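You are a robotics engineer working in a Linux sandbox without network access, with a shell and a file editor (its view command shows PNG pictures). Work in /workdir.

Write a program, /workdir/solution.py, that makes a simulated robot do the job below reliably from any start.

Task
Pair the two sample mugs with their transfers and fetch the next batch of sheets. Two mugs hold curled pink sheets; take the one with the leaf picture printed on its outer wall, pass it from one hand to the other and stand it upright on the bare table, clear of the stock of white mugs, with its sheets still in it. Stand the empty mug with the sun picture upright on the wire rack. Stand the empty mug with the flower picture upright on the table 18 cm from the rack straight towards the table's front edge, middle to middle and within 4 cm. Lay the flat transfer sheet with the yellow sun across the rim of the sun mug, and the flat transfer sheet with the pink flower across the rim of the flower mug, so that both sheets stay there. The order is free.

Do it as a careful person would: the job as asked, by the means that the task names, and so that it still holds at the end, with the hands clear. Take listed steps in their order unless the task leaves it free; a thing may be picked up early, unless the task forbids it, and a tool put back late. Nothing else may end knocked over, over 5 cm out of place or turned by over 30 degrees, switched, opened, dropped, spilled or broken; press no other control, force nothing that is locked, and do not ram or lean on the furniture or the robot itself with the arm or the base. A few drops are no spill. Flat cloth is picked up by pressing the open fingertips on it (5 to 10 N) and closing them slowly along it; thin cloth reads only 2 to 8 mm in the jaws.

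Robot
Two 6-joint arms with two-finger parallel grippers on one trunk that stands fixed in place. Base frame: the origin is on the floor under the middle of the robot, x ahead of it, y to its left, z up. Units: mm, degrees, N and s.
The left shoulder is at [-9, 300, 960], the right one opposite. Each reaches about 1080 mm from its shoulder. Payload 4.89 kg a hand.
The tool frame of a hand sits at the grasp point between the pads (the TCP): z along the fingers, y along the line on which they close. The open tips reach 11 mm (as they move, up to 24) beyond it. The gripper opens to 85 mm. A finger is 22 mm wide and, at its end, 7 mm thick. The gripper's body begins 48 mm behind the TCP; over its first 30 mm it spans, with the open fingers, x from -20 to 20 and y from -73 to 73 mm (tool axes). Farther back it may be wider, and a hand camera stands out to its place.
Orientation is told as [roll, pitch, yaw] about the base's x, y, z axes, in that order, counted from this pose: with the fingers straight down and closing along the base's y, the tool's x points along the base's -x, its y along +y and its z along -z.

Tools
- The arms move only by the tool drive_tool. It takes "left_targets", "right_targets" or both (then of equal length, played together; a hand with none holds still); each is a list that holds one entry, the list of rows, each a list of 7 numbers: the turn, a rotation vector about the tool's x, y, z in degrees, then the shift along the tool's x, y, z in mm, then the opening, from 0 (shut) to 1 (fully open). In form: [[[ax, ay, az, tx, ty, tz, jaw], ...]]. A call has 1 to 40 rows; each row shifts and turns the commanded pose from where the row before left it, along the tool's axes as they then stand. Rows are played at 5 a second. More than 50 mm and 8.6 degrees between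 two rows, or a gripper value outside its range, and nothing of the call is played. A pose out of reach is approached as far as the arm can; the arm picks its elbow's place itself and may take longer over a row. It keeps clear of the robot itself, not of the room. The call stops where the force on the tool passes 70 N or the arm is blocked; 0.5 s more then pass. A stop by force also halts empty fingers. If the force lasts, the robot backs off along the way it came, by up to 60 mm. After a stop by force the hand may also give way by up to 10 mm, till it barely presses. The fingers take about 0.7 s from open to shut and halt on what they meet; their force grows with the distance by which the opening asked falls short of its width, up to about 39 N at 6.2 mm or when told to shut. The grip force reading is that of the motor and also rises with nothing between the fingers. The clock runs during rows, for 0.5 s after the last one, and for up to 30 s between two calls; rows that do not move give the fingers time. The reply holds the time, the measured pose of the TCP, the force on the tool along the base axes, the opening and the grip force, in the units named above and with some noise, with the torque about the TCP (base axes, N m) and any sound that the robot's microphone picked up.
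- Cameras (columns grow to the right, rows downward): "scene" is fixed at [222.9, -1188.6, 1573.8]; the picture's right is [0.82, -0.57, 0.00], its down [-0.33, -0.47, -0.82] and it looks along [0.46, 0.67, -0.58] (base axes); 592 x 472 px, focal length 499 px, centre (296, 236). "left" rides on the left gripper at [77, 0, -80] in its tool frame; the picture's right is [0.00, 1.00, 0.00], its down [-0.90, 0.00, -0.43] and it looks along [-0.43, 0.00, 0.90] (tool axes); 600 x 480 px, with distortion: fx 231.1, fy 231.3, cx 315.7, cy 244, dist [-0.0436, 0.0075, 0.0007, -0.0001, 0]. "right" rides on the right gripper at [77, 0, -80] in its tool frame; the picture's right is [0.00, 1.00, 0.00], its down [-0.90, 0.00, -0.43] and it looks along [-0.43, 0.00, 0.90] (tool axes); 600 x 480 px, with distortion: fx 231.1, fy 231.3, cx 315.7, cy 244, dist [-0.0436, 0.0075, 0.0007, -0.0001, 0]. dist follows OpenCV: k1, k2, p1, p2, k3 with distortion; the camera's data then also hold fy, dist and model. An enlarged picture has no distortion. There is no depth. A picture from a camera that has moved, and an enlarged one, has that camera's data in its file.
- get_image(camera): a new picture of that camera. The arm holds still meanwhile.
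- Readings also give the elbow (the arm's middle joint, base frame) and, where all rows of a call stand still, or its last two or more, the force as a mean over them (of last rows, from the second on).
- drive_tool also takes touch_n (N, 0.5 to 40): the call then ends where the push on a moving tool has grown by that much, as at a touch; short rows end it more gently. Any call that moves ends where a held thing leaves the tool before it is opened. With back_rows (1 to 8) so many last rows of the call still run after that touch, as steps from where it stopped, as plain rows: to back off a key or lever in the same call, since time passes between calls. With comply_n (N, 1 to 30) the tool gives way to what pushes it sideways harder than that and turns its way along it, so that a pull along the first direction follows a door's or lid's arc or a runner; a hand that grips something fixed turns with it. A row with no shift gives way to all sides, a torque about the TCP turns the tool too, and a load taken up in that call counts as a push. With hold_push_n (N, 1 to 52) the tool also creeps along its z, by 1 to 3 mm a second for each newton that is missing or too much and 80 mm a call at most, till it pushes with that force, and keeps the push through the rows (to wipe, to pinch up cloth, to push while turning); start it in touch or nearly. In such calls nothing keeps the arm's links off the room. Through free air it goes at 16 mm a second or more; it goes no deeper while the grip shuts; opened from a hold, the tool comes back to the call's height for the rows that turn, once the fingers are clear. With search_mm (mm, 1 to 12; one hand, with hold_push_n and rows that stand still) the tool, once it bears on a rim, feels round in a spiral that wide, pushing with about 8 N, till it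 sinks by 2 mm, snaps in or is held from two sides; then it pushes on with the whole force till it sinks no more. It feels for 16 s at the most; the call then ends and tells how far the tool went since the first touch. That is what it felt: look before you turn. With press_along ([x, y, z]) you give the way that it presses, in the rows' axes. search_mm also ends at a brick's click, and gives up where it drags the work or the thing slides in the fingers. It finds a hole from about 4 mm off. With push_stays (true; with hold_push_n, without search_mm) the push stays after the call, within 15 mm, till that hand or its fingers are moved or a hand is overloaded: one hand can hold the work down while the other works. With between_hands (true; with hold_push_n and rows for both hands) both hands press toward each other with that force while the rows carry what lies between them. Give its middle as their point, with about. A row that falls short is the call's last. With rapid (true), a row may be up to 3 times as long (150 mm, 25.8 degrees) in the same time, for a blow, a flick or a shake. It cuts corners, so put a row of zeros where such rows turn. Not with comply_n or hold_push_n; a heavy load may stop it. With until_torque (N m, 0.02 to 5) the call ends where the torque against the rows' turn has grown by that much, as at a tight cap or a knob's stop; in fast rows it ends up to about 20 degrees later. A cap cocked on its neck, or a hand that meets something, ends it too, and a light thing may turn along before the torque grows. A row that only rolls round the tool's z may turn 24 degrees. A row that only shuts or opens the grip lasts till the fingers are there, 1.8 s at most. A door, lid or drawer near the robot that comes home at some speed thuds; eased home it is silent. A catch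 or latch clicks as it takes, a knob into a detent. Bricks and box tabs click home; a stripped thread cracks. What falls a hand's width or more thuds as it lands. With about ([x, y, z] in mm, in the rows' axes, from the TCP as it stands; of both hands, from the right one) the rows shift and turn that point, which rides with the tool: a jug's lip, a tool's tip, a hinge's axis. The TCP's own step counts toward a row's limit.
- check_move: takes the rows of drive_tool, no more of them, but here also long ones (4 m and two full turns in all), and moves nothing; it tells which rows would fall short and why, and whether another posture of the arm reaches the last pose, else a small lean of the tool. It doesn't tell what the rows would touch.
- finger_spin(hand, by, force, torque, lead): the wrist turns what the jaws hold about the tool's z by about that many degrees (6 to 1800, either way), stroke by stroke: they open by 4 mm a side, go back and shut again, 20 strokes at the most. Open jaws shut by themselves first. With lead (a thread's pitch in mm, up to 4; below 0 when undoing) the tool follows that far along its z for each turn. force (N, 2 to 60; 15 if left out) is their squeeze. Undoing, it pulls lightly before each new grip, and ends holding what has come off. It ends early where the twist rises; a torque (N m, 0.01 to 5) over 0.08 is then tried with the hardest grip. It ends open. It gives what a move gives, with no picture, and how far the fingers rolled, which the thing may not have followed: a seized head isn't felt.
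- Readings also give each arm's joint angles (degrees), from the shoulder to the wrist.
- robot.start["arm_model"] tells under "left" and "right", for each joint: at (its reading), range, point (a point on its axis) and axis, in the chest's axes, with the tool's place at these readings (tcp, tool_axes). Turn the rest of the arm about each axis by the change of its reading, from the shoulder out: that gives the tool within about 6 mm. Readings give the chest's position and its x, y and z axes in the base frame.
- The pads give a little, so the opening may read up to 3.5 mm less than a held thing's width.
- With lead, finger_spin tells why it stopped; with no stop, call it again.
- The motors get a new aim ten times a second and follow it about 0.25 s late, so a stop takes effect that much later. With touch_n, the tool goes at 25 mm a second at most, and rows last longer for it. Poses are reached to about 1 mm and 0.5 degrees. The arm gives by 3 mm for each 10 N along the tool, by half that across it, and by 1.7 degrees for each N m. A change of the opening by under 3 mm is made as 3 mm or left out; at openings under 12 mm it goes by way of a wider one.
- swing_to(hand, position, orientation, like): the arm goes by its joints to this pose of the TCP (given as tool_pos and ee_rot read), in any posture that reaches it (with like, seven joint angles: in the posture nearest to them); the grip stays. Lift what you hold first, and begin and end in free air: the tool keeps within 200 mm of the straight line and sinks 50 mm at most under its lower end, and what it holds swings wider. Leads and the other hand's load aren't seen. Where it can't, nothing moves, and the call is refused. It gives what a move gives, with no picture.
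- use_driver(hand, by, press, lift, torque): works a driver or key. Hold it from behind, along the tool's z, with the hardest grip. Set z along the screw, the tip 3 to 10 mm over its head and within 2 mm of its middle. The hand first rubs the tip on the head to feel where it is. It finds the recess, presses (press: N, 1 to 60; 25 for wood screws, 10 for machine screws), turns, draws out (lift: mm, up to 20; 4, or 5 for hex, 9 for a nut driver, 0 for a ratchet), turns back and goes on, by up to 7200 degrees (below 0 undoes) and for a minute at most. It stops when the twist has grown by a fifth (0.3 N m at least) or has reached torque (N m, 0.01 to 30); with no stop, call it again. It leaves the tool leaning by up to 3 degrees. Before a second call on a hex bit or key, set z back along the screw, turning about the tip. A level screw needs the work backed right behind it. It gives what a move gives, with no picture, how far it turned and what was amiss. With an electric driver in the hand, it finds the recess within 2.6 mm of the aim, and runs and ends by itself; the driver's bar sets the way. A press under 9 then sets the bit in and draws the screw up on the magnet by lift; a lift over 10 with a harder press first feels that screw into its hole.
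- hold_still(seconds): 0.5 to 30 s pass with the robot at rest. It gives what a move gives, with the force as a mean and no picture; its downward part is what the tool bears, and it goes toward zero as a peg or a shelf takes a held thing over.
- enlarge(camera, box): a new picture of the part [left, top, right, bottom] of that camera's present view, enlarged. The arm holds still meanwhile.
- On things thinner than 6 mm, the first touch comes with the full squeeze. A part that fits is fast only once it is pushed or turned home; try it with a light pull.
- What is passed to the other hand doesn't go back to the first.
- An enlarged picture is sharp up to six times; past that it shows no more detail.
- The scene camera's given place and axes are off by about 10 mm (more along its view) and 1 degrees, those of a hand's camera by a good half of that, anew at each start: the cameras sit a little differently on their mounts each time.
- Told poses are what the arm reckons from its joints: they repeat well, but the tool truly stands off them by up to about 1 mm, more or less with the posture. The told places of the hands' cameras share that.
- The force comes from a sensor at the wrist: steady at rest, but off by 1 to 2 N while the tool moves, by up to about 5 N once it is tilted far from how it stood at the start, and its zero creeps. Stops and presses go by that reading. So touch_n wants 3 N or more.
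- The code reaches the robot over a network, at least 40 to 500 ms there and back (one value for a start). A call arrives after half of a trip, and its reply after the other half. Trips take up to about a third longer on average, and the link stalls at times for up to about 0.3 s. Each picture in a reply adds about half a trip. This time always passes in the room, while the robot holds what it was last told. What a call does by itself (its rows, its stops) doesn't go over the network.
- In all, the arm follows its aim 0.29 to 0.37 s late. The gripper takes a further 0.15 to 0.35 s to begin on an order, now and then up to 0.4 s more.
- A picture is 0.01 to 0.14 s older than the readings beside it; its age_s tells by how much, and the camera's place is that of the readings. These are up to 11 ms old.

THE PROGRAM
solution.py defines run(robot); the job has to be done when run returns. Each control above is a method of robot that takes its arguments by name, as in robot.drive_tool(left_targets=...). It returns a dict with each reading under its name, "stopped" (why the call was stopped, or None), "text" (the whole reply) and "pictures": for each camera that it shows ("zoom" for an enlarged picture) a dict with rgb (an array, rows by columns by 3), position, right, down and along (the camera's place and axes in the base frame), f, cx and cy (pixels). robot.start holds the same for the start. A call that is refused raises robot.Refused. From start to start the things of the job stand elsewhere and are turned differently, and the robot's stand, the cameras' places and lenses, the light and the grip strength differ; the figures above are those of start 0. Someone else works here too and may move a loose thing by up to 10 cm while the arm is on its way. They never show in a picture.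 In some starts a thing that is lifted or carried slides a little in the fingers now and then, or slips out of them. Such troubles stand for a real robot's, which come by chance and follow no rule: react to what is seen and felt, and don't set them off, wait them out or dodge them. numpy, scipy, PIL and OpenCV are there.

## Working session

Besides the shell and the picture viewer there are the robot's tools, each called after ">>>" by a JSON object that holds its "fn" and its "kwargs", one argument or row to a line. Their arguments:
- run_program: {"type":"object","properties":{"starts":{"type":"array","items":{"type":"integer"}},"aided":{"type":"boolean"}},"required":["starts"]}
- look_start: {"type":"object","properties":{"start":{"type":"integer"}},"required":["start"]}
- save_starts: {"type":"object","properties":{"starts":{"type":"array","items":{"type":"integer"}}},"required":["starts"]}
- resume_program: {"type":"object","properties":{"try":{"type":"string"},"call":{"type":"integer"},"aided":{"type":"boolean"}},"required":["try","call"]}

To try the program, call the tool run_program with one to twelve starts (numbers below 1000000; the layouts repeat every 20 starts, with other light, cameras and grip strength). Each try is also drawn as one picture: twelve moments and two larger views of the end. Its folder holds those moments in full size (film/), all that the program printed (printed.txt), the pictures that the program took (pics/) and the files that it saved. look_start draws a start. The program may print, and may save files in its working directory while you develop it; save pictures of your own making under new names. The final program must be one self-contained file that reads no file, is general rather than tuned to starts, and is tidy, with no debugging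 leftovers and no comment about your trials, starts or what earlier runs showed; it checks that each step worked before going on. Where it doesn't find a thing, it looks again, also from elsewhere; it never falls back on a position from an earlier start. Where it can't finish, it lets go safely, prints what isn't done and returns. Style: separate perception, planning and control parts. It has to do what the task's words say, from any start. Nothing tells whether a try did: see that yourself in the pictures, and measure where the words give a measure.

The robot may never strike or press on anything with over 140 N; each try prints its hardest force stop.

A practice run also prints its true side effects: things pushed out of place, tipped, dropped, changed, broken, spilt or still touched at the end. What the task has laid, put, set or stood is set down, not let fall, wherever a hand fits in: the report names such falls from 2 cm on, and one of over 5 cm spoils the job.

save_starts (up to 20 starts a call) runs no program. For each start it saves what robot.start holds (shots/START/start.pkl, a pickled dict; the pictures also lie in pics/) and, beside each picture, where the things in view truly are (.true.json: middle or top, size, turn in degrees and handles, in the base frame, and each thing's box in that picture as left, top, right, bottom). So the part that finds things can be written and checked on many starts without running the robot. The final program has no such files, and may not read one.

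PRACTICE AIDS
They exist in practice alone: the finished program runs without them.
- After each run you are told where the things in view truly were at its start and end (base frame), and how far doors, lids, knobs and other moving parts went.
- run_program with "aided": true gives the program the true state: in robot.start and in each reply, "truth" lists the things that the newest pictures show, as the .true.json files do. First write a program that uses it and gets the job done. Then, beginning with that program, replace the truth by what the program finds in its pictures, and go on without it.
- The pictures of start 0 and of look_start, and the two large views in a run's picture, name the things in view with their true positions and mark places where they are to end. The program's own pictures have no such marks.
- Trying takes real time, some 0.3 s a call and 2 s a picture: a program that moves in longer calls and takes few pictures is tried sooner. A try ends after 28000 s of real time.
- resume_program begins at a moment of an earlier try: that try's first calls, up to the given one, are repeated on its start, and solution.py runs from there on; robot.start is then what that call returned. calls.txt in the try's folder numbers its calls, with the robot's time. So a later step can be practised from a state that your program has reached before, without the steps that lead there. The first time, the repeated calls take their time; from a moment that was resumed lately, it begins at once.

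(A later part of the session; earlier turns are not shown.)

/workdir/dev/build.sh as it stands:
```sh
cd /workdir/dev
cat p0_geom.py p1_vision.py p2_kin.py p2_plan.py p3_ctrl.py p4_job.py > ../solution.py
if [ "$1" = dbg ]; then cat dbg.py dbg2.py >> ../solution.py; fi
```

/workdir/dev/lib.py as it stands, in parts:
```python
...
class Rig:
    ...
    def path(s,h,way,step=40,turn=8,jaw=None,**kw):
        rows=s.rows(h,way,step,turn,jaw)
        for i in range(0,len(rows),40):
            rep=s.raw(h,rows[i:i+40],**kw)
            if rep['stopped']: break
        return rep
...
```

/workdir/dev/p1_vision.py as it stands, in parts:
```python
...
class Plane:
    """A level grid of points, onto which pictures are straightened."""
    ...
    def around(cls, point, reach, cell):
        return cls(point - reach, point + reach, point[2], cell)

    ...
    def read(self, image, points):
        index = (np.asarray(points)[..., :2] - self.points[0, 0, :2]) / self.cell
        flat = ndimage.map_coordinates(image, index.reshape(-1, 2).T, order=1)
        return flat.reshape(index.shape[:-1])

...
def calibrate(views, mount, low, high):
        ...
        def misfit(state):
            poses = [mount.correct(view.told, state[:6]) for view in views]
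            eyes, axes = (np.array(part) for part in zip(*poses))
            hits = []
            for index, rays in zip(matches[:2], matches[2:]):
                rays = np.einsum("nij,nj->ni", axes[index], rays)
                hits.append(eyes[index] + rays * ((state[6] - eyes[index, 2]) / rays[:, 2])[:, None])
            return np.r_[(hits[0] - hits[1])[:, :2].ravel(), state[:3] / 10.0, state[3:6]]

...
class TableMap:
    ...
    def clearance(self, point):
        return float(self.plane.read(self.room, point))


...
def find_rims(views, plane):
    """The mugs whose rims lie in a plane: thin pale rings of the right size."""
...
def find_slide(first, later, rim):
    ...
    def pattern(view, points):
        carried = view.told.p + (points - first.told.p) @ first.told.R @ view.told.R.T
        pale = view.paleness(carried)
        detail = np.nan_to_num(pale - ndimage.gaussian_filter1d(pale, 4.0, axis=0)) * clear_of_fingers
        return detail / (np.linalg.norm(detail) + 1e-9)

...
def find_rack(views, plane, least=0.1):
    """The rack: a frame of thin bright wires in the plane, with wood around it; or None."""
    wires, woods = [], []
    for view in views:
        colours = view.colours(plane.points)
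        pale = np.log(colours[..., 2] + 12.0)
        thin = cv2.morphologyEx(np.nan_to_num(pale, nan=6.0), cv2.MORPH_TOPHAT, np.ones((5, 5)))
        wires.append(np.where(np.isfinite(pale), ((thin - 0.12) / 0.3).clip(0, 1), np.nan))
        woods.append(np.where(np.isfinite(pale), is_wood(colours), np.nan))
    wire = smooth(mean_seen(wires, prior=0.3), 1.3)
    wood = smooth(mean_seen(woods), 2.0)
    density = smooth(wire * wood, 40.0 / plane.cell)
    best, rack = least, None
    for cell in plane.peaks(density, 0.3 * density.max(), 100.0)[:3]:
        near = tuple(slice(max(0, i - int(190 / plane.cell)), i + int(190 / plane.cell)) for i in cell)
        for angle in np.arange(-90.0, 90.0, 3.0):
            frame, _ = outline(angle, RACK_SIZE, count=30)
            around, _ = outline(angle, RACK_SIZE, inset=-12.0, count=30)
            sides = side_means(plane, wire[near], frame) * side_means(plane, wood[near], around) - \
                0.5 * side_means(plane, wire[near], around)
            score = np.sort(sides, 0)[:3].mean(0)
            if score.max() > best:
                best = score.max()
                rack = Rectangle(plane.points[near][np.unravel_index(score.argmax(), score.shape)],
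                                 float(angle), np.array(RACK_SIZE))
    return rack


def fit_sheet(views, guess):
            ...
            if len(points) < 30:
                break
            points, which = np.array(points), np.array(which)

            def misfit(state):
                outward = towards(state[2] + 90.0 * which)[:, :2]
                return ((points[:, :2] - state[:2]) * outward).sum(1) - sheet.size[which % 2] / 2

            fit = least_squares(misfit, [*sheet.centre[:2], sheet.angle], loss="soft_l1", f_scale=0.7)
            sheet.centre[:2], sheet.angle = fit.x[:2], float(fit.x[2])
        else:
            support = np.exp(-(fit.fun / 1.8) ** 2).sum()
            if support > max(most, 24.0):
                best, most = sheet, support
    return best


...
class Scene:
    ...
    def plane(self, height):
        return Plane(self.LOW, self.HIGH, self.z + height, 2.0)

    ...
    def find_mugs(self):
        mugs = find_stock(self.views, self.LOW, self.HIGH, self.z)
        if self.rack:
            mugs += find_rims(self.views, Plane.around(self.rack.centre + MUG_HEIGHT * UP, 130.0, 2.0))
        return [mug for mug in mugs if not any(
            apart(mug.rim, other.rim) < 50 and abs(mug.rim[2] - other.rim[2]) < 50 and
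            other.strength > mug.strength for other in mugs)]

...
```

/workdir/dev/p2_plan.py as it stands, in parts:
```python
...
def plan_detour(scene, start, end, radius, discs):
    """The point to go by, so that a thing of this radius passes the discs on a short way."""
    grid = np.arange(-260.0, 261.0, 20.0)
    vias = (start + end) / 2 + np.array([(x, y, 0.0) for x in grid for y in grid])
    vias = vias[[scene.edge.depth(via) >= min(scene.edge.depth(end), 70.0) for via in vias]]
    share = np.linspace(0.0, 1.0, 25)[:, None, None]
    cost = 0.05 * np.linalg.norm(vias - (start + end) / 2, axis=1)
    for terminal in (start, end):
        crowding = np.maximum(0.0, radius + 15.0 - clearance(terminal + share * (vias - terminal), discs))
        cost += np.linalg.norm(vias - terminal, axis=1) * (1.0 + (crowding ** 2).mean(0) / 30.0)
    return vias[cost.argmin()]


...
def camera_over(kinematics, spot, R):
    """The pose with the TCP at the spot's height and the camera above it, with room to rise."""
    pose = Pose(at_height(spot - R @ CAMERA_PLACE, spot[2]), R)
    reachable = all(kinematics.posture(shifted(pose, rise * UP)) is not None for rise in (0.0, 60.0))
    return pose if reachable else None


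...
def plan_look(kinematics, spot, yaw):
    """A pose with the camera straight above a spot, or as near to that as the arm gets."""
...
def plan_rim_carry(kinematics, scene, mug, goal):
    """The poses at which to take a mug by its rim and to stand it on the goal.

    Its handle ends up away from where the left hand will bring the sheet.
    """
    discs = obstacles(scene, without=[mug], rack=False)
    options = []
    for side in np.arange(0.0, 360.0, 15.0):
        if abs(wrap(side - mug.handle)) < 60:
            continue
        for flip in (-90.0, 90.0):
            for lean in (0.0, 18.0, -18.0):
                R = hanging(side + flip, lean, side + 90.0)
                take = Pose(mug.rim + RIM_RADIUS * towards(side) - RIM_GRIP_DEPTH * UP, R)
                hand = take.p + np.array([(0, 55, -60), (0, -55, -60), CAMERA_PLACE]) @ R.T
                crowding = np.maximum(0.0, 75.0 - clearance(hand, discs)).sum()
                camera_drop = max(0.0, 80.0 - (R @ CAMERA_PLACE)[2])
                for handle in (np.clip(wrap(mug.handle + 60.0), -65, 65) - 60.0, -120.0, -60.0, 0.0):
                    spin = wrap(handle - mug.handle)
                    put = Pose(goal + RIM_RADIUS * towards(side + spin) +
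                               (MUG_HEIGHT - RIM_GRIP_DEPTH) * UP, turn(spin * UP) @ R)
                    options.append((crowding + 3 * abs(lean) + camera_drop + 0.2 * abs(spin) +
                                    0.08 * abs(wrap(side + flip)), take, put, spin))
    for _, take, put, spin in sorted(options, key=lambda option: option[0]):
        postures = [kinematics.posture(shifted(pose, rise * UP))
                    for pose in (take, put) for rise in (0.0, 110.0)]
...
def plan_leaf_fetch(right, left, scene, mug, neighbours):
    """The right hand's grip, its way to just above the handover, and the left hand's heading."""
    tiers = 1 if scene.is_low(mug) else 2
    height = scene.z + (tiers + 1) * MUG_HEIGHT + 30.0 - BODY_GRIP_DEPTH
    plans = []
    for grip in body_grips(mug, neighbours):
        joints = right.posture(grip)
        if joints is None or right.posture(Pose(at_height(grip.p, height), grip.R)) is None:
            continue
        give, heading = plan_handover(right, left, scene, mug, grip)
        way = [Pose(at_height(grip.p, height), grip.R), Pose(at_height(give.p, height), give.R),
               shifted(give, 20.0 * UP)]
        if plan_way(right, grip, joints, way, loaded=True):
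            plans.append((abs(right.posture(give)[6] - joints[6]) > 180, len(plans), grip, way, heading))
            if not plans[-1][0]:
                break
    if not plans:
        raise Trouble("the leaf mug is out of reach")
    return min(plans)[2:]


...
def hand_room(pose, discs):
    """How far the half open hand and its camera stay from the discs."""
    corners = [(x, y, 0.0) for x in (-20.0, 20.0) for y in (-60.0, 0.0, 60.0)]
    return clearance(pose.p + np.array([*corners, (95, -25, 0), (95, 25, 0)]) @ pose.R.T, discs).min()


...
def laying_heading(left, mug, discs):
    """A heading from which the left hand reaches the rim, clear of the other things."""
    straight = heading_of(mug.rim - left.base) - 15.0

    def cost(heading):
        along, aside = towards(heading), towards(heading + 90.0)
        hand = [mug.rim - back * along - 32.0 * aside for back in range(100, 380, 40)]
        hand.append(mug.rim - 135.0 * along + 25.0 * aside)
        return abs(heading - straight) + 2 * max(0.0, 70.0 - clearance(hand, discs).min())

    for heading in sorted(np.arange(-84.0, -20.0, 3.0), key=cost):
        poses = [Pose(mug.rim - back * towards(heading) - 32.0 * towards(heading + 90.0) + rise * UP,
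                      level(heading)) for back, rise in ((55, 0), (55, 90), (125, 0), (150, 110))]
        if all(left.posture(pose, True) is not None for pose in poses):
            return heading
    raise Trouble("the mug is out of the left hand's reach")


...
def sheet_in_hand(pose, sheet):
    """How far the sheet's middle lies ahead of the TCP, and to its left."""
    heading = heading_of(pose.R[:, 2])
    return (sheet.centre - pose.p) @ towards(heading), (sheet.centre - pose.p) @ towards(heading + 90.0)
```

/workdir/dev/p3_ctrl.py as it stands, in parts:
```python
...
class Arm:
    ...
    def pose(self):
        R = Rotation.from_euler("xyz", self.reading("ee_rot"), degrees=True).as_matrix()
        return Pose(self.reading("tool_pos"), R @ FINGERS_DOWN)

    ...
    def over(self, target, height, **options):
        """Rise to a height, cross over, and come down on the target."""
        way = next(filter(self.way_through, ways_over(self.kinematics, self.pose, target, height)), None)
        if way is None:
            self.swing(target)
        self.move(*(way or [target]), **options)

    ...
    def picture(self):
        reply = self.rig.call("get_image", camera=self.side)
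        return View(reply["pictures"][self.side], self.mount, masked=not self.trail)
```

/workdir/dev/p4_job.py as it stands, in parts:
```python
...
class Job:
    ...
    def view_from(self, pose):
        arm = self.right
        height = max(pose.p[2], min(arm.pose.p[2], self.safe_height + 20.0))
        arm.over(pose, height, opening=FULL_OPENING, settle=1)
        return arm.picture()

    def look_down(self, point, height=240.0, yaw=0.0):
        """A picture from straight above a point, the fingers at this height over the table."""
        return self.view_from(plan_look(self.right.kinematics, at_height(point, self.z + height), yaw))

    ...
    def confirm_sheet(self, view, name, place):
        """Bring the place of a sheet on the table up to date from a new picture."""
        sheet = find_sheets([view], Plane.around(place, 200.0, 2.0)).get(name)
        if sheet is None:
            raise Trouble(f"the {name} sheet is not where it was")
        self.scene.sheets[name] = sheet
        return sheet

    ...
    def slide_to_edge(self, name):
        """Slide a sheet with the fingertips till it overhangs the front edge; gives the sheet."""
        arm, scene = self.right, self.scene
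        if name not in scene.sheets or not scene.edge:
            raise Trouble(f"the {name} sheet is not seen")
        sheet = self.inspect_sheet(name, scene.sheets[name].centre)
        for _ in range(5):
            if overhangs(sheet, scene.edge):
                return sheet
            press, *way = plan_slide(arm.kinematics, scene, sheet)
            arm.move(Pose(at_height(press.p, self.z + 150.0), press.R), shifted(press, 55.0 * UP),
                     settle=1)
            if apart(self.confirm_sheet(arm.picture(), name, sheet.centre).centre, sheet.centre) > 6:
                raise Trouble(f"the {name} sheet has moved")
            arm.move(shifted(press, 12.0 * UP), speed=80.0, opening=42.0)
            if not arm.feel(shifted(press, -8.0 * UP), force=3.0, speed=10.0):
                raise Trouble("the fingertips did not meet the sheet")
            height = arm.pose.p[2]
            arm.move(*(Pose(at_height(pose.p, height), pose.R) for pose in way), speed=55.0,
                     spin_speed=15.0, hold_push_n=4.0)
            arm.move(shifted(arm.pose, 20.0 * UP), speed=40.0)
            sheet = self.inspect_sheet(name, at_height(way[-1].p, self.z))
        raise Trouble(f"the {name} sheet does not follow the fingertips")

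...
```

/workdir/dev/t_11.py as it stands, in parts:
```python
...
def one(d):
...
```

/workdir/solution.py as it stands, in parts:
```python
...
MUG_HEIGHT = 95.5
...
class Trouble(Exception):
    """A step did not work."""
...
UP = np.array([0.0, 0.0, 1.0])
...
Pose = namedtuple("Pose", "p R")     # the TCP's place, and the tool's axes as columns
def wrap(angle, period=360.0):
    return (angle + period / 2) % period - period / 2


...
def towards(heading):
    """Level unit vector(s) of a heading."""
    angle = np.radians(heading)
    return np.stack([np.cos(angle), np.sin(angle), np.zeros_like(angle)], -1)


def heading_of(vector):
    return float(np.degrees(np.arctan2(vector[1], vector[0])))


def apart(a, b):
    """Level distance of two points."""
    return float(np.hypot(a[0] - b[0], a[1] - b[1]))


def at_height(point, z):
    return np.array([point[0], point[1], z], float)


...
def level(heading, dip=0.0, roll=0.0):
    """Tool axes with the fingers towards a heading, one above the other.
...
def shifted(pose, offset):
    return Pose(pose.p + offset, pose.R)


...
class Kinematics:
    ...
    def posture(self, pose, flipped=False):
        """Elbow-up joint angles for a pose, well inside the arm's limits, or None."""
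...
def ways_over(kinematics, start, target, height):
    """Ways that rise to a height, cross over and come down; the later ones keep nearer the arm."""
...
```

```bash
cd /workdir/dev && python3 - <<'E'
def sub(f,a,b):
    s=open(f).read();assert s.count(a)==1,(f,a,s.count(a));open(f,'w').write(s.replace(a,b))
V,P,C,J='p1_vision.py','p2_plan.py','p3_ctrl.py','p4_job.py'
sub(V,'                hits.append(eyes[index] + rays * ((state[6] - eyes[index, 2]) / rays[:, 2])[:, None])',
'                lengths = (state[6] - eyes[index, 2]) / rays[:, 2]\n                hits.append(eyes[index] + rays * lengths[:, None])')
sub(V,'        detail = np.nan_to_num(pale - ndimage.gaussian_filter1d(pale, 4.0, axis=0)) * clear_of_fingers',
'        detail = np.nan_to_num(pale - ndimage.gaussian_filter1d(pale, 4.0, axis=0))\n        detail *= clear_of_fingers')
sub(V,'''    best, rack = least, None
''','''    best, rack, reach = least, None, int(190 / plane.cell)
''')
sub(V,'slice(max(0, i - int(190 / plane.cell)), i + int(190 / plane.cell))','slice(max(0, i - reach), i + reach)')
sub(V,'[*sheet.centre[:2], sheet.angle], loss="soft_l1", f_scale=0.7)','[*sheet.centre[:2], sheet.angle], loss="soft_l1",\n                                f_scale=0.7)')
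sub(V,'            mugs += find_rims(self.views, Plane.around(self.rack.centre + MUG_HEIGHT * UP, 130.0, 2.0))',
'            over_rack = Plane.around(self.rack.centre + MUG_HEIGHT * UP, 130.0, 2.0)\n            mugs += find_rims(self.views, over_rack)')
sub(P,'        crowding = np.maximum(0.0, radius + 15.0 - clearance(terminal + share * (vias - terminal), discs))',
'        room = clearance(terminal + share * (vias - terminal), discs)\n        crowding = np.maximum(0.0, radius + 15.0 - room)')
sub(P,'''    reachable = all(kinematics.posture(shifted(pose, rise * UP)) is not None for rise in (0.0, 60.0))
    return pose if reachable else None''','''    postures = (kinematics.posture(shifted(pose, rise * UP)) for rise in (0.0, 60.0))
    return pose if all(joints is not None for joints in postures) else None''')
sub(P,'''    options = []
    for side in np.arange(0.0, 360.0, 15.0):''','''    end_handles = (np.clip(wrap(mug.handle + 60.0), -65, 65) - 60.0, -120.0, -60.0, 0.0)
    options = []
    for side in np.arange(0.0, 360.0, 15.0):''')
sub(P,'for handle in (np.clip(wrap(mug.handle + 60.0), -65, 65) - 60.0, -120.0, -60.0, 0.0):','for handle in end_handles:')
sub(P,'''            plans.append((abs(right.posture(give)[6] - joints[6]) > 180, len(plans), grip, way, heading))
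            if not plans[-1][0]:
                break
    if not plans:
        raise Trouble("the leaf mug is out of reach")
    return min(plans)[2:]''','''            if abs(right.posture(give)[6] - joints[6]) <= 180:
                return grip, way, heading
            long_turns.append((grip, way, heading))
    if not long_turns:
        raise Trouble("the leaf mug is out of reach")
    return long_turns[0]''')
sub(P,'    plans = []\n','    long_turns = []\n')
sub(P,'    return clearance(pose.p + np.array([*corners, (95, -25, 0), (95, 25, 0)]) @ pose.R.T, discs).min()',
'    corners += [(95.0, y, 0.0) for y in (-25.0, 25.0)]\n    return clearance(pose.p + np.array(corners) @ pose.R.T, discs).min()')
sub(P,'''        poses = [Pose(mug.rim - back * towards(heading) - 32.0 * towards(heading + 90.0) + rise * UP,
                      level(heading)) for back, rise in ((55, 0), (55, 90), (125, 0), (150, 110))]''',
'''        beside = mug.rim - 32.0 * towards(heading + 90.0)
        poses = [Pose(beside - back * towards(heading) + rise * UP, level(heading))
                 for back, rise in ((55, 0), (55, 90), (125, 0), (150, 110))]''')
sub(P,'''    heading = heading_of(pose.R[:, 2])
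    return (sheet.centre - pose.p) @ towards(heading), (sheet.centre - pose.p) @ towards(heading + 90.0)''',
'''    heading, offset = heading_of(pose.R[:, 2]), sheet.centre - pose.p
    return offset @ towards(heading), offset @ towards(heading + 90.0)''')
sub(C,'        way = next(filter(self.way_through, ways_over(self.kinematics, self.pose, target, height)), None)',
'        ways = ways_over(self.kinematics, self.pose, target, height)\n        way = next(filter(self.way_through, ways), None)')
sub(J,'        return self.view_from(plan_look(self.right.kinematics, at_height(point, self.z + height), yaw))',
'        spot = at_height(point, self.z + height)\n        return self.view_from(plan_look(self.right.kinematics, spot, yaw))')
sub(J,'            if apart(self.confirm_sheet(arm.picture(), name, sheet.centre).centre, sheet.centre) > 6:',
'            now = self.confirm_sheet(arm.picture(), name, sheet.centre)\n            if apart(now.centre, sheet.centre) > 6:')
E
python3 t_10.py | tail -2 && python3 t_11.py 1 016_start2000 016_start2238 && python3 - <<'E'
import sys;sys.argv=['x'];sys.path.insert(0,'.')
import t_6
print(t_6.one('/workdir/data/016_start2193'))
E
bash build.sh; cd ..; python3 -c "import solution"; rm -rf __pycache__; cp solution.py dev/final_v3.py; md5sum solution.py
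```

```text
19 [50.  0.  0.] leaf (0, 28) [2, 3] flower (0, 0) (array([ 789., -155.,  780.]), (0, 0), (0, 0), (0, 0))
[np.float64(20.0), np.float64(20.0), np.float64(-0.0), np.float64(-0.0), np.float64(-0.0), np.float64(-0.0), np.float64(3.0), np.float64(3.0), np.float64(3.0), np.float64(3.0), np.float64(3.0)] 1.5070979595184326
_start2000 5 cases
  rack [-38 -90] ['other sheet in the way']
_start2238 5 cases

16_start2193 miss set() t=4.5 tableholders [] strays [[948, 348, 855]]
   sun err [0. 0.] h -3 top 0.0
   flower err [-2.  0.] h -3 top 0.0
   holders [([818, -838, 951], 0.026)]
   side [[[735, -988, 1026], [842, -668, 1026]]]
   grip h -28 q7 165 look q7 -128 off 0 give [556.  40. 896.] q7 78 L -58.0 place [736. 120. 760.] t=0.1
b3c4fd12ba028bc0cf94f6ac1f8fc7b4  solution.py
```

>>> {"fn": "run_program", "kwargs": {
  "starts": [3006,3028,3050,3072,3094,3115,3137,3159,3180,3203,3227,3258]
}}

```text
start 3006: the program ran to its end; ended at 374 s after 162 calls; force stops 0; side effects: none; picture: runs/018_start3006/film.png
truly, at the start (base frame, mm): leaf holder mug middle [806.0, -775.0, 903.0], turned 128.0 degrees; work table top [686.0, 355.0, 760.0], turned -90.0 degrees; sun mug middle [647.0, -310.0, 808.0], turned 0.0 degrees; cooling rack top [741.0, -109.0, 780.0], turned -90.0 degrees; sun transfer sheet middle [470.0, -300.0, 760.0], its own corners [[419.0, -261.0, 760.0], [428.0, -349.0, 760.0], [521.0, -339.0, 760.0], [512.0, -251.0, 760.0]], 100% lying open; flower mug middle [847.0, -310.0, 808.0], turned 0.0 degrees; flower transfer sheet middle [460.0, -160.0, 760.0], its own corners [[420.0, -110.0, 760.0], [407.0, -197.0, 760.0], [500.0, -210.0, 760.0], [513.0, -123.0, 760.0]], 100% lying open; tape strip middle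 [582.0, -726.0, 934.0], its own corners [[569.0, -703.0, 932.0], [560.0, -711.0, 932.0], [596.0, -749.0, 937.0], [604.0, -741.0, 937.0]], 100% lying open; tape strip middle [615.0, -761.0, 951.0], its own corners [[604.0, -741.0, 937.0], [596.0, -749.0, 937.0], [625.0, -781.0, 966.0], [634.0, -772.0, 966.0]], 100% lying open; tape strip middle [645.0, -793.0, 967.0], its own corners [[634.0, -773.0, 966.0], [625.0, -781.0, 966.0], [655.0, -813.0, 962.0], [664.0, -805.0, 962.0]], 100% lying open; blank mug middle [474.0, -731.0, 808.0], turned -138.0 degrees; blank mug middle [484.0, -646.0, 808.0], turned -49.0 degrees; blank mug middle [463.0, -815.0, 808.0], turned -121.0 degrees; blank mug middle [624.0, -657.0, 903.0], turned 123.0 degrees; tape roll middle [642.0, -790.0, 920.0], turned to 3.3 degrees (shut 0.0, open 360.0); tape dispenser middle [627.0, -774.0, 894.0], turned -47.0 degrees
truly, at the end (base frame, mm): leaf holder mug middle [794.0, 185.0, 808.0], turned -60.0 degrees; work table top [686.0, 355.0, 760.0], turned -90.0 degrees; sun mug middle [756.0, -109.0, 828.0], turned 1.0 degrees; cooling rack top [741.0, -109.0, 780.0], turned -90.0 degrees; sun transfer sheet middle [738.0, -107.0, 876.0], its own corners [[677.0, -87.0, 875.0], [713.0, -167.0, 875.0], [799.0, -128.0, 875.0], [762.0, -48.0, 875.0]], 100% lying open; flower mug middle [578.0, -107.0, 808.0], turned -1.0 degrees; flower transfer sheet middle [558.0, -107.0, 856.0], its own corners [[496.0, -89.0, 854.0], [536.0, -167.0, 855.0], [620.0, -125.0, 855.0], [580.0, -46.0, 855.0]], 100% lying open; blank mug middle [510.0, -457.0, 808.0], turned 44.0 degrees; blank mug middle [592.0, -443.0, 808.0], turned 45.0 degrees; blank mug middle [675.0, -430.0, 808.0], turned 39.0 degrees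; blank mug middle [584.0, -525.0, 808.0], turned 44.0 degrees; blank mug middle [482.0, -561.0, 808.0], turned -53.0 degrees; blank mug middle [643.0, -536.0, 808.0], turned -128.0 degrees; wire cooling rack middle [741.0, -109.0, 770.0], turned -90.0 degrees; blank mug middle [733.0, -452.0, 808.0], turned -131.0 degrees; leaf transfer sheet middle [773.0, 215.0, 814.0], its own corners [[755.0, 183.0, 767.0], [809.0, 227.0, 767.0], [809.0, 227.0, 861.0], [755.0, 182.0, 861.0]], 7% lying open
truly, parts that move: tape roll turns from 0 (shut) to 360 (open) degrees: 3.3 at the start, 3.3 to 3.3 on the way, 3.3 at the end; temperature dial turns from -55 (shut) to 55 (open) degrees: -0 at the start, -0 to -0 on the way, -0 at the end
The job is done.

start 3028: the program ran to its end; ended at 362 s after 170 calls; force stops 0; side effects: none; picture: runs/018_start3028/film.png
truly, at the start (base frame, mm): leaf holder mug middle [756.0, -775.0, 903.0], turned 128.0 degrees; work table top [636.0, 355.0, 760.0], turned -90.0 degrees; sun mug middle [572.0, -282.0, 808.0], turned 85.0 degrees; cooling rack top [680.0, -75.0, 780.0], turned -90.0 degrees; sun transfer sheet middle [420.0, -300.0, 760.0], its own corners [[369.0, -261.0, 760.0], [378.0, -349.0, 760.0], [471.0, -339.0, 760.0], [462.0, -251.0, 760.0]], 100% lying open; flower mug middle [797.0, -310.0, 808.0], turned 0.0 degrees; flower transfer sheet middle [410.0, -160.0, 760.0], its own corners [[370.0, -110.0, 760.0], [357.0, -197.0, 760.0], [450.0, -210.0, 760.0], [463.0, -123.0, 760.0]], 100% lying open; blank mug middle [598.0, -600.0, 903.0], turned -45.0 degrees; blank mug middle [677.0, -617.0, 903.0], turned -60.0 degrees; blank mug middle [753.0, -524.0, 903.0], turned -60.0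 degrees; blank mug middle [574.0, -657.0, 903.0], turned 123.0 degrees; blank mug middle [656.0, -679.0, 903.0], turned 133.0 degrees; blank mug middle [743.0, -597.0, 903.0], turned 118.0 degrees; tape strip middle [532.0, -726.0, 934.0], its own corners [[519.0, -703.0, 932.0], [510.0, -711.0, 932.0], [546.0, -749.0, 937.0], [554.0, -741.0, 937.0]], 100% lying open; blank mug middle [593.0, -536.0, 808.0], turned -128.0 degrees; blank mug middle [625.0, -430.0, 808.0], turned 39.0 degrees
truly, at the end (base frame, mm): leaf holder mug middle [728.0, 225.0, 808.0], turned -56.0 degrees; work table top [636.0, 355.0, 760.0], turned -90.0 degrees; sun mug middle [670.0, -90.0, 828.0], turned -125.0 degrees; cooling rack top [680.0, -75.0, 780.0], turned -90.0 degrees; sun transfer sheet middle [677.0, -75.0, 876.0], its own corners [[617.0, -54.0, 874.0], [652.0, -134.0, 875.0], [738.0, -96.0, 875.0], [703.0, -16.0, 875.0]], 100% lying open; flower mug middle [518.0, -75.0, 808.0], turned -1.0 degrees; flower transfer sheet middle [499.0, -73.0, 856.0], its own corners [[438.0, -53.0, 855.0], [475.0, -133.0, 855.0], [560.0, -93.0, 855.0], [524.0, -13.0, 855.0]], 100% lying open; blank mug middle [542.0, -443.0, 808.0], turned 45.0 degrees; blank mug middle [460.0, -457.0, 808.0], turned 44.0 degrees; blank mug middle [625.0, -430.0, 808.0], turned 39.0 degrees; leaf transfer sheet middle [705.0, 253.0, 815.0], its own corners [[688.0, 220.0, 767.0], [738.0, 269.0, 767.0], [741.0, 266.0, 861.0], [689.0, 218.0, 861.0]], 7% lying open; leaf transfer sheet middle [710.0, 250.0, 815.0], its own corners [[688.0, 219.0, 767.0], [746.0, 261.0, 767.0], [748.0, 259.0, 861.0], [689.0, 218.0, 861.0]], 7% lying open; hills transfer sheet middle [713.0, 244.0, 814.0], its own corners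 [[696.0, 211.0, 767.0], [746.0, 261.0, 767.0], [748.0, 259.0, 861.0], [698.0, 209.0, 861.0]], 7% lying open; blank mug middle [534.0, -525.0, 808.0], turned 44.0 degrees; blank mug middle [683.0, -452.0, 808.0], turned -131.0 degrees; wire cooling rack middle [680.0, -75.0, 770.0], turned -90.0 degrees
truly, parts that move: brown gift box lid turns from 0 (shut) to 125 (open) degrees: -0 at the start, -0 to -0 on the way, -0 at the end; tape roll turns from 0 (shut) to 360 (open) degrees: 3.3 at the start, 3.3 to 3.3 on the way, 3.3 at the end
The job is done.

start 3050: the program ran to its end; ended at 327 s after 160 calls; force stops 0; side effects: none; picture: runs/018_start3050/film.png
truly, at the start (base frame, mm): leaf holder mug middle [856.0, -875.0, 903.0], turned 128.0 degrees; work table top [736.0, 255.0, 760.0], turned -90.0 degrees; sun mug middle [679.0, -395.0, 808.0], turned -172.0 degrees; cooling rack top [792.0, -68.0, 780.0], turned -90.0 degrees; sun transfer sheet middle [520.0, -400.0, 760.0], its own corners [[469.0, -361.0, 760.0], [478.0, -449.0, 760.0], [571.0, -439.0, 760.0], [562.0, -351.0, 760.0]], 100% lying open; flower mug middle [897.0, -410.0, 808.0], turned 0.0 degrees; flower transfer sheet middle [510.0, -260.0, 760.0], its own corners [[470.0, -210.0, 760.0], [457.0, -297.0, 760.0], [550.0, -310.0, 760.0], [563.0, -223.0, 760.0]], 100% lying open; wire cooling rack middle [792.0, -68.0, 770.0], turned -90.0 degrees; blank mug middle [534.0, -746.0, 808.0], turned -49.0 degrees; blank mug middle [524.0, -831.0, 808.0], turned -138.0 degrees; blank mug middle [532.0, -661.0, 808.0], turned -53.0 degrees; blank mug middle [513.0, -915.0, 808.0], turned -121.0 degrees
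truly, at the end (base frame, mm): leaf holder mug middle [805.0, 206.0, 808.0], turned -56.0 degrees; work table top [736.0, 255.0, 760.0], turned -90.0 degrees; sun mug middle [782.0, -81.0, 828.0], turned -122.0 degrees; cooling rack top [792.0, -68.0, 780.0], turned -90.0 degrees; sun transfer sheet middle [790.0, -65.0, 876.0], its own corners [[729.0, -44.0, 875.0], [764.0, -124.0, 875.0], [850.0, -87.0, 875.0], [815.0, -6.0, 875.0]], 100% lying open; flower mug middle [627.0, -67.0, 808.0], turned 0.0 degrees; flower transfer sheet middle [608.0, -66.0, 856.0], its own corners [[545.0, -51.0, 854.0], [589.0, -127.0, 855.0], [671.0, -80.0, 855.0], [627.0, -4.0, 855.0]], 100% lying open; temperature dial middle [699.0, 653.0, 856.0], turned to -0.0 degrees (shut -55.0, open 55.0); leaf transfer sheet middle [782.0, 234.0, 814.0], its own corners [[766.0, 200.0, 767.0], [815.0, 250.0, 767.0], [817.0, 249.0, 861.0], [767.0, 199.0, 861.0]], 7% lying open; blank mug middle [560.0, -557.0, 808.0], turned 44.0 degrees; leaf transfer sheet middle [787.0, 231.0, 814.0], its own corners [[767.0, 199.0, 767.0], [822.0, 243.0, 767.0], [823.0, 243.0, 861.0], [767.0, 199.0, 861.0]], 6% lying open; hills transfer sheet middle [790.0, 226.0, 814.0], its own corners [[775.0, 191.0, 767.0], [823.0, 243.0, 767.0], [824.0, 241.0, 861.0], [776.0, 190.0, 861.0]], 8% lying open; blank mug middle [642.0, -543.0, 808.0], turned 45.0 degrees; blank mug middle [725.0, -530.0, 808.0], turned 39.0 degrees; mug press middle [765.0, 727.0, 827.0], turned -90.0 degrees; wire cooling rack middle [792.0, -68.0, 770.0], turned -90.0 degrees
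truly, parts that move: tape roll turns from 0 (shut) to 360 (open) degrees: 3.3 at the start, 3.3 to 3.3 on the way, 3.3 at the end; brown gift box lid turns from 0 (shut) to 125 (open) degrees: -0 at the start, -0 to -0 on the way, -0 at the end; press power switch turns from -11 (shut) to 11 (open) degrees: -11 at the start, -11 to -11 on the way, -11 at the end; temperature dial turns from -55 (shut) to 55 (open) degrees: -0 at the start, -0 to -0 on the way, -0 at the end
The job is done.

start 3072: the program ran to its end; ended at 332 s after 160 calls; force stops 0; side effects: none; picture: runs/018_start3072/film.png
truly, at the start (base frame, mm): leaf holder mug middle [806.0, -825.0, 903.0], turned 128.0 degrees; work table top [686.0, 305.0, 760.0], turned -90.0 degrees; sun mug middle [647.0, -360.0, 808.0], turned 0.0 degrees; cooling rack top [732.0, 10.0, 780.0], turned -90.0 degrees; sun transfer sheet middle [470.0, -350.0, 760.0], its own corners [[419.0, -311.0, 760.0], [428.0, -399.0, 760.0], [521.0, -389.0, 760.0], [512.0, -301.0, 760.0]], 100% lying open; flower mug middle [847.0, -360.0, 808.0], turned 0.0 degrees; flower transfer sheet middle [460.0, -210.0, 760.0], its own corners [[420.0, -160.0, 760.0], [407.0, -247.0, 760.0], [500.0, -260.0, 760.0], [513.0, -173.0, 760.0]], 100% lying open; blank mug middle [510.0, -507.0, 808.0], turned 44.0 degrees; blank mug middle [592.0, -493.0, 808.0], turned 45.0 degrees; wire cooling rack middle [732.0, 10.0, 770.0], turned -90.0 degrees; blank mug middle [675.0, -480.0, 808.0], turned 39.0 degrees; blank mug middle [648.0, -650.0, 903.0], turned -45.0 degrees; blank mug middle [584.0, -575.0, 808.0], turned 44.0 degrees; blank mug middle [482.0, -611.0, 808.0], turned -53.0 degrees;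 blank mug middle [643.0, -586.0, 808.0], turned -128.0 degrees; blank mug middle [733.0, -502.0, 808.0], turned -131.0 degrees
truly, at the end (base frame, mm): leaf holder mug middle [736.0, 307.0, 808.0], turned -51.0 degrees; work table top [686.0, 305.0, 760.0], turned -90.0 degrees; sun mug middle [747.0, 8.0, 828.0], turned 3.0 degrees; cooling rack top [732.0, 10.0, 780.0], turned -90.0 degrees; sun transfer sheet middle [727.0, 9.0, 876.0], its own corners [[666.0, 30.0, 874.0], [702.0, -51.0, 875.0], [788.0, -12.0, 875.0], [752.0, 68.0, 875.0]], 100% lying open; flower mug middle [569.0, 8.0, 808.0], turned -1.0 degrees; flower transfer sheet middle [549.0, 10.0, 856.0], its own corners [[485.0, 22.0, 854.0], [532.0, -53.0, 855.0], [612.0, -2.0, 855.0], [565.0, 72.0, 855.0]], 100% lying open; leaf transfer sheet middle [710.0, 333.0, 815.0], its own corners [[697.0, 298.0, 767.0], [742.0, 352.0, 767.0], [745.0, 350.0, 861.0], [699.0, 296.0, 861.0]], 8% lying open; leaf transfer sheet middle [716.0, 330.0, 815.0], its own corners [[698.0, 298.0, 768.0], [750.0, 346.0, 767.0], [753.0, 343.0, 861.0], [699.0, 296.0, 862.0]], 7% lying open; hills transfer sheet middle [719.0, 325.0, 815.0], its own corners [[707.0, 289.0, 768.0], [750.0, 345.0, 767.0], [753.0, 343.0, 861.0], [708.0, 289.0, 862.0]], 6% lying open; blank mug middle [510.0, -507.0, 808.0], turned 44.0 degrees; blank mug middle [592.0, -493.0, 808.0], turned 45.0 degrees; blank mug middle [675.0, -480.0, 808.0], turned 39.0 degrees; temperature dial middle [649.0, 703.0, 856.0], turned to -0.0 degrees (shut -55.0, open 55.0); blank mug middle [584.0, -575.0, 808.0], turned 44.0 degrees; blank mug middle [482.0, -611.0, 808.0], turned -53.0 degrees
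truly, parts that move: temperature dial turns from -55 (shut) to 55 (open) degrees: -0 at the start, -0 to -0 on the way, -0 at the end; tape roll turns from 0 (shut) to 360 (open) degrees: 3.3 at the start, 3.3 to 3.3 on the way, 3.3 at the end; brown gift box lid turns from 0 (shut) to 125 (open) degrees: -0 at the start, -0 to -0 on the way, -0 at the end
The job is done.

start 3094: the program ran to its end; ended at 370 s after 162 calls; force stops 0; side effects: none; picture: runs/018_start3094/film.png
truly, at the start (base frame, mm): leaf holder mug middle [756.0, -825.0, 903.0], turned 128.0 degrees; work table top [636.0, 305.0, 760.0], turned -90.0 degrees; sun mug middle [597.0, -360.0, 808.0], turned 0.0 degrees; cooling rack top [695.0, -133.0, 780.0], turned -90.0 degrees; sun transfer sheet middle [420.0, -350.0, 760.0], its own corners [[369.0, -311.0, 760.0], [378.0, -399.0, 760.0], [471.0, -389.0, 760.0], [462.0, -301.0, 760.0]], 100% lying open; flower mug middle [797.0, -360.0, 808.0], turned 0.0 degrees; flower transfer sheet middle [410.0, -210.0, 760.0], its own corners [[370.0, -160.0, 760.0], [357.0, -247.0, 760.0], [450.0, -260.0, 760.0], [463.0, -173.0, 760.0]], 100% lying open; blank mug middle [598.0, -650.0, 903.0], turned -45.0 degrees; blank mug middle [542.0, -493.0, 808.0], turned 45.0 degrees; blank mug middle [625.0, -480.0, 808.0], turned 39.0 degrees; blank mug middle [677.0, -667.0, 903.0], turned -60.0 degrees; blank mug middle [753.0, -574.0, 903.0], turned -60.0 degrees; blank mug middle [593.0, -586.0, 808.0], turned -128.0 degrees; blank mug middle [534.0, -575.0, 808.0], turned 44.0 degrees; blank mug middle [460.0, -507.0, 808.0], turned 44.0 degrees; blank mug middle [683.0, -502.0, 808.0], turned -131.0 degrees
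truly, at the end (base frame, mm): leaf holder mug middle [748.0, 165.0, 808.0], turned -57.0 degrees; sun mug middle [713.0, -132.0, 828.0], turned 1.0 degrees; cooling rack top [695.0, -133.0, 780.0], turned -90.0 degrees; sun transfer sheet middle [694.0, -132.0, 876.0], its own corners [[634.0, -110.0, 874.0], [669.0, -191.0, 875.0], [755.0, -153.0, 875.0], [720.0, -73.0, 875.0]], 100% lying open; flower mug middle [533.0, -133.0, 808.0], turned 2.0 degrees; flower transfer sheet middle [513.0, -133.0, 856.0], its own corners [[454.0, -109.0, 854.0], [485.0, -191.0, 855.0], [573.0, -157.0, 855.0], [541.0, -75.0, 855.0]], 100% lying open; blank mug middle [542.0, -493.0, 808.0], turned 45.0 degrees; blank mug middle [460.0, -507.0, 808.0], turned 44.0 degrees; blank mug middle [625.0, -480.0, 808.0], turned 39.0 degrees; wire cooling rack middle [695.0, -133.0, 770.0], turned -90.0 degrees; leaf transfer sheet middle [726.0, 194.0, 815.0], its own corners [[708.0, 161.0, 767.0], [759.0, 209.0, 767.0], [762.0, 206.0, 861.0], [709.0, 159.0, 861.0]], 9% lying open; leaf transfer sheet middle [731.0, 191.0, 815.0], its own corners [[708.0, 161.0, 768.0], [766.0, 202.0, 767.0], [769.0, 199.0, 861.0], [709.0, 159.0, 862.0]], 8% lying open; blank mug middle [683.0, -502.0, 808.0], turned -131.0 degrees; hills transfer sheet middle [733.0, 185.0, 815.0], its own corners [[716.0, 153.0, 767.0], [767.0, 201.0, 767.0], [769.0, 199.0, 861.0], [718.0, 150.0, 861.0]], 9% lying open; blank mug middle [534.0, -575.0, 808.0], turned 44.0 degrees; blank mug middle [593.0, -586.0, 808.0], turned -128.0 degrees
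truly, parts that move: temperature dial turns from -55 (shut) to 55 (open) degrees: -0 at the start, -0 to -0 on the way, -0 at the end; brown gift box lid turns from 0 (shut) to 125 (open) degrees: -0 at the start, -0 to -0 on the way, -0 at the end; tape roll turns from 0 (shut) to 360 (open) degrees: 3.3 at the start, 3.3 to 3.3 on the way, 3.3 at the end
The job is done.

start 3115: the program ran to its end; ended at 327 s after 160 calls; force stops 0; side effects: none; picture: runs/018_start3115/film.png
truly, at the start (base frame, mm): leaf holder mug middle [806.0, -825.0, 903.0], turned 128.0 degrees; work table top [686.0, 305.0, 760.0], turned -90.0 degrees; sun mug middle [647.0, -360.0, 808.0], turned 0.0 degrees; cooling rack top [749.0, -35.0, 780.0], turned -90.0 degrees; sun transfer sheet middle [470.0, -350.0, 760.0], its own corners [[419.0, -311.0, 760.0], [428.0, -399.0, 760.0], [521.0, -389.0, 760.0], [512.0, -301.0, 760.0]], 100% lying open; flower mug middle [847.0, -360.0, 808.0], turned 0.0 degrees; flower transfer sheet middle [460.0, -210.0, 760.0], its own corners [[420.0, -160.0, 760.0], [407.0, -247.0, 760.0], [500.0, -260.0, 760.0], [513.0, -173.0, 760.0]], 100% lying open; wire cooling rack middle [749.0, -35.0, 770.0], turned -90.0 degrees; blank mug middle [474.0, -781.0, 808.0], turned -138.0 degrees; tape strip middle [582.0, -776.0, 934.0], its own corners [[569.0, -753.0, 932.0], [560.0, -761.0, 932.0], [596.0, -799.0, 937.0], [604.0, -791.0, 937.0]], 100% lying open; blank mug middle [463.0, -865.0, 808.0], turned -121.0 degrees; blank mug middle [484.0, -696.0, 808.0], turned -49.0 degrees; tape strip middle [615.0, -811.0, 951.0], its own corners [[604.0, -791.0, 937.0], [596.0, -799.0, 937.0], [625.0, -831.0, 966.0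], [634.0, -822.0, 966.0]], 100% lying open; blank mug middle [482.0, -611.0, 808.0], turned -53.0 degrees; blank mug middle [481.0, -942.0, 808.0], turned -128.0 degrees
truly, at the end (base frame, mm): leaf holder mug middle [757.0, 246.0, 808.0], turned -54.0 degrees; work table top [686.0, 305.0, 760.0], turned -90.0 degrees; sun mug middle [765.0, -37.0, 828.0], turned -1.0 degrees; cooling rack top [749.0, -35.0, 780.0], turned -90.0 degrees; sun transfer sheet middle [746.0, -37.0, 876.0], its own corners [[686.0, -15.0, 874.0], [721.0, -96.0, 875.0], [807.0, -59.0, 875.0], [772.0, 22.0, 875.0]], 100% lying open; flower mug middle [585.0, -36.0, 808.0], turned 0.0 degrees; flower transfer sheet middle [565.0, -34.0, 856.0], its own corners [[503.0, -19.0, 854.0], [546.0, -95.0, 855.0], [628.0, -49.0, 855.0], [584.0, 28.0, 855.0]], 100% lying open; blank mug middle [510.0, -507.0, 808.0], turned 44.0 degrees; leaf transfer sheet middle [733.0, 273.0, 815.0], its own corners [[718.0, 240.0, 767.0], [766.0, 290.0, 767.0], [769.0, 288.0, 861.0], [719.0, 238.0, 861.0]], 7% lying open; blank mug middle [592.0, -493.0, 808.0], turned 45.0 degrees; leaf transfer sheet middle [739.0, 271.0, 814.0], its own corners [[718.0, 239.0, 767.0], [774.0, 283.0, 767.0], [776.0, 282.0, 861.0], [719.0, 238.0, 861.0]], 7% lying open; hills transfer sheet middle [741.0, 265.0, 814.0], its own corners [[726.0, 231.0, 767.0], [774.0, 283.0, 767.0], [776.0, 281.0, 861.0], [728.0, 229.0, 861.0]], 7% lying open; blank mug middle [675.0, -480.0, 808.0], turned 39.0 degrees; blank mug middle [584.0, -575.0, 808.0], turned 44.0 degrees; blank mug middle [482.0, -611.0, 808.0], turned -53.0 degrees; blank mug middle [733.0, -502.0, 808.0], turned -131.0 degrees
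truly, parts that move: tape roll turns from 0 (shut) to 360 (open) degrees: 3.3 at the start, 3.3 to 3.3 on the way, 3.3 at the end; brown gift box lid turns from 0 (shut) to 125 (open) degrees: -0 at the start, -0 to -0 on the way, -0 at the end
The job is done.

start 3137: the program ran to its end; ended at 333 s after 160 calls; force stops 0; side effects: none; picture: runs/018_start3137/film.png
truly, at the start (base frame, mm): leaf holder mug middle [806.0, -825.0, 903.0], turned 128.0 degrees; work table top [686.0, 305.0, 760.0], turned -90.0 degrees; sun mug middle [647.0, -360.0, 808.0], turned 0.0 degrees; cooling rack top [745.0, 5.0, 780.0], turned -90.0 degrees; sun transfer sheet middle [470.0, -350.0, 760.0], its own corners [[419.0, -311.0, 760.0], [428.0, -399.0, 760.0], [521.0, -389.0, 760.0], [512.0, -301.0, 760.0]], 100% lying open; flower mug middle [847.0, -360.0, 808.0], turned 0.0 degrees; flower transfer sheet middle [460.0, -210.0, 760.0], its own corners [[420.0, -160.0, 760.0], [407.0, -247.0, 760.0], [500.0, -260.0, 760.0], [513.0, -173.0, 760.0]], 100% lying open; wire cooling rack middle [745.0, 5.0, 770.0], turned -90.0 degrees; blank mug middle [474.0, -781.0, 808.0], turned -138.0 degrees; blank mug middle [484.0, -696.0, 808.0], turned -49.0 degrees; blank mug middle [463.0, -865.0, 808.0], turned -121.0 degrees; blank mug middle [482.0, -611.0, 808.0], turned -53.0 degrees; tape strip middle [582.0, -776.0, 934.0], its own corners [[569.0, -753.0, 932.0], [560.0, -761.0, 932.0], [596.0, -799.0, 937.0], [604.0, -791.0, 937.0]], 100% lying open; blank mug middle [481.0, -942.0, 808.0], turned -128.0 degrees; tape strip middle [615.0, -811.0, 951.0], its own corners [[604.0, -791.0, 937.0], [596.0, -799.0, 937.0], [625.0, -831.0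, 966.0], [634.0, -822.0, 966.0]], 100% lying open; blank mug middle [551.0, -652.0, 808.0], turned 118.0 degrees
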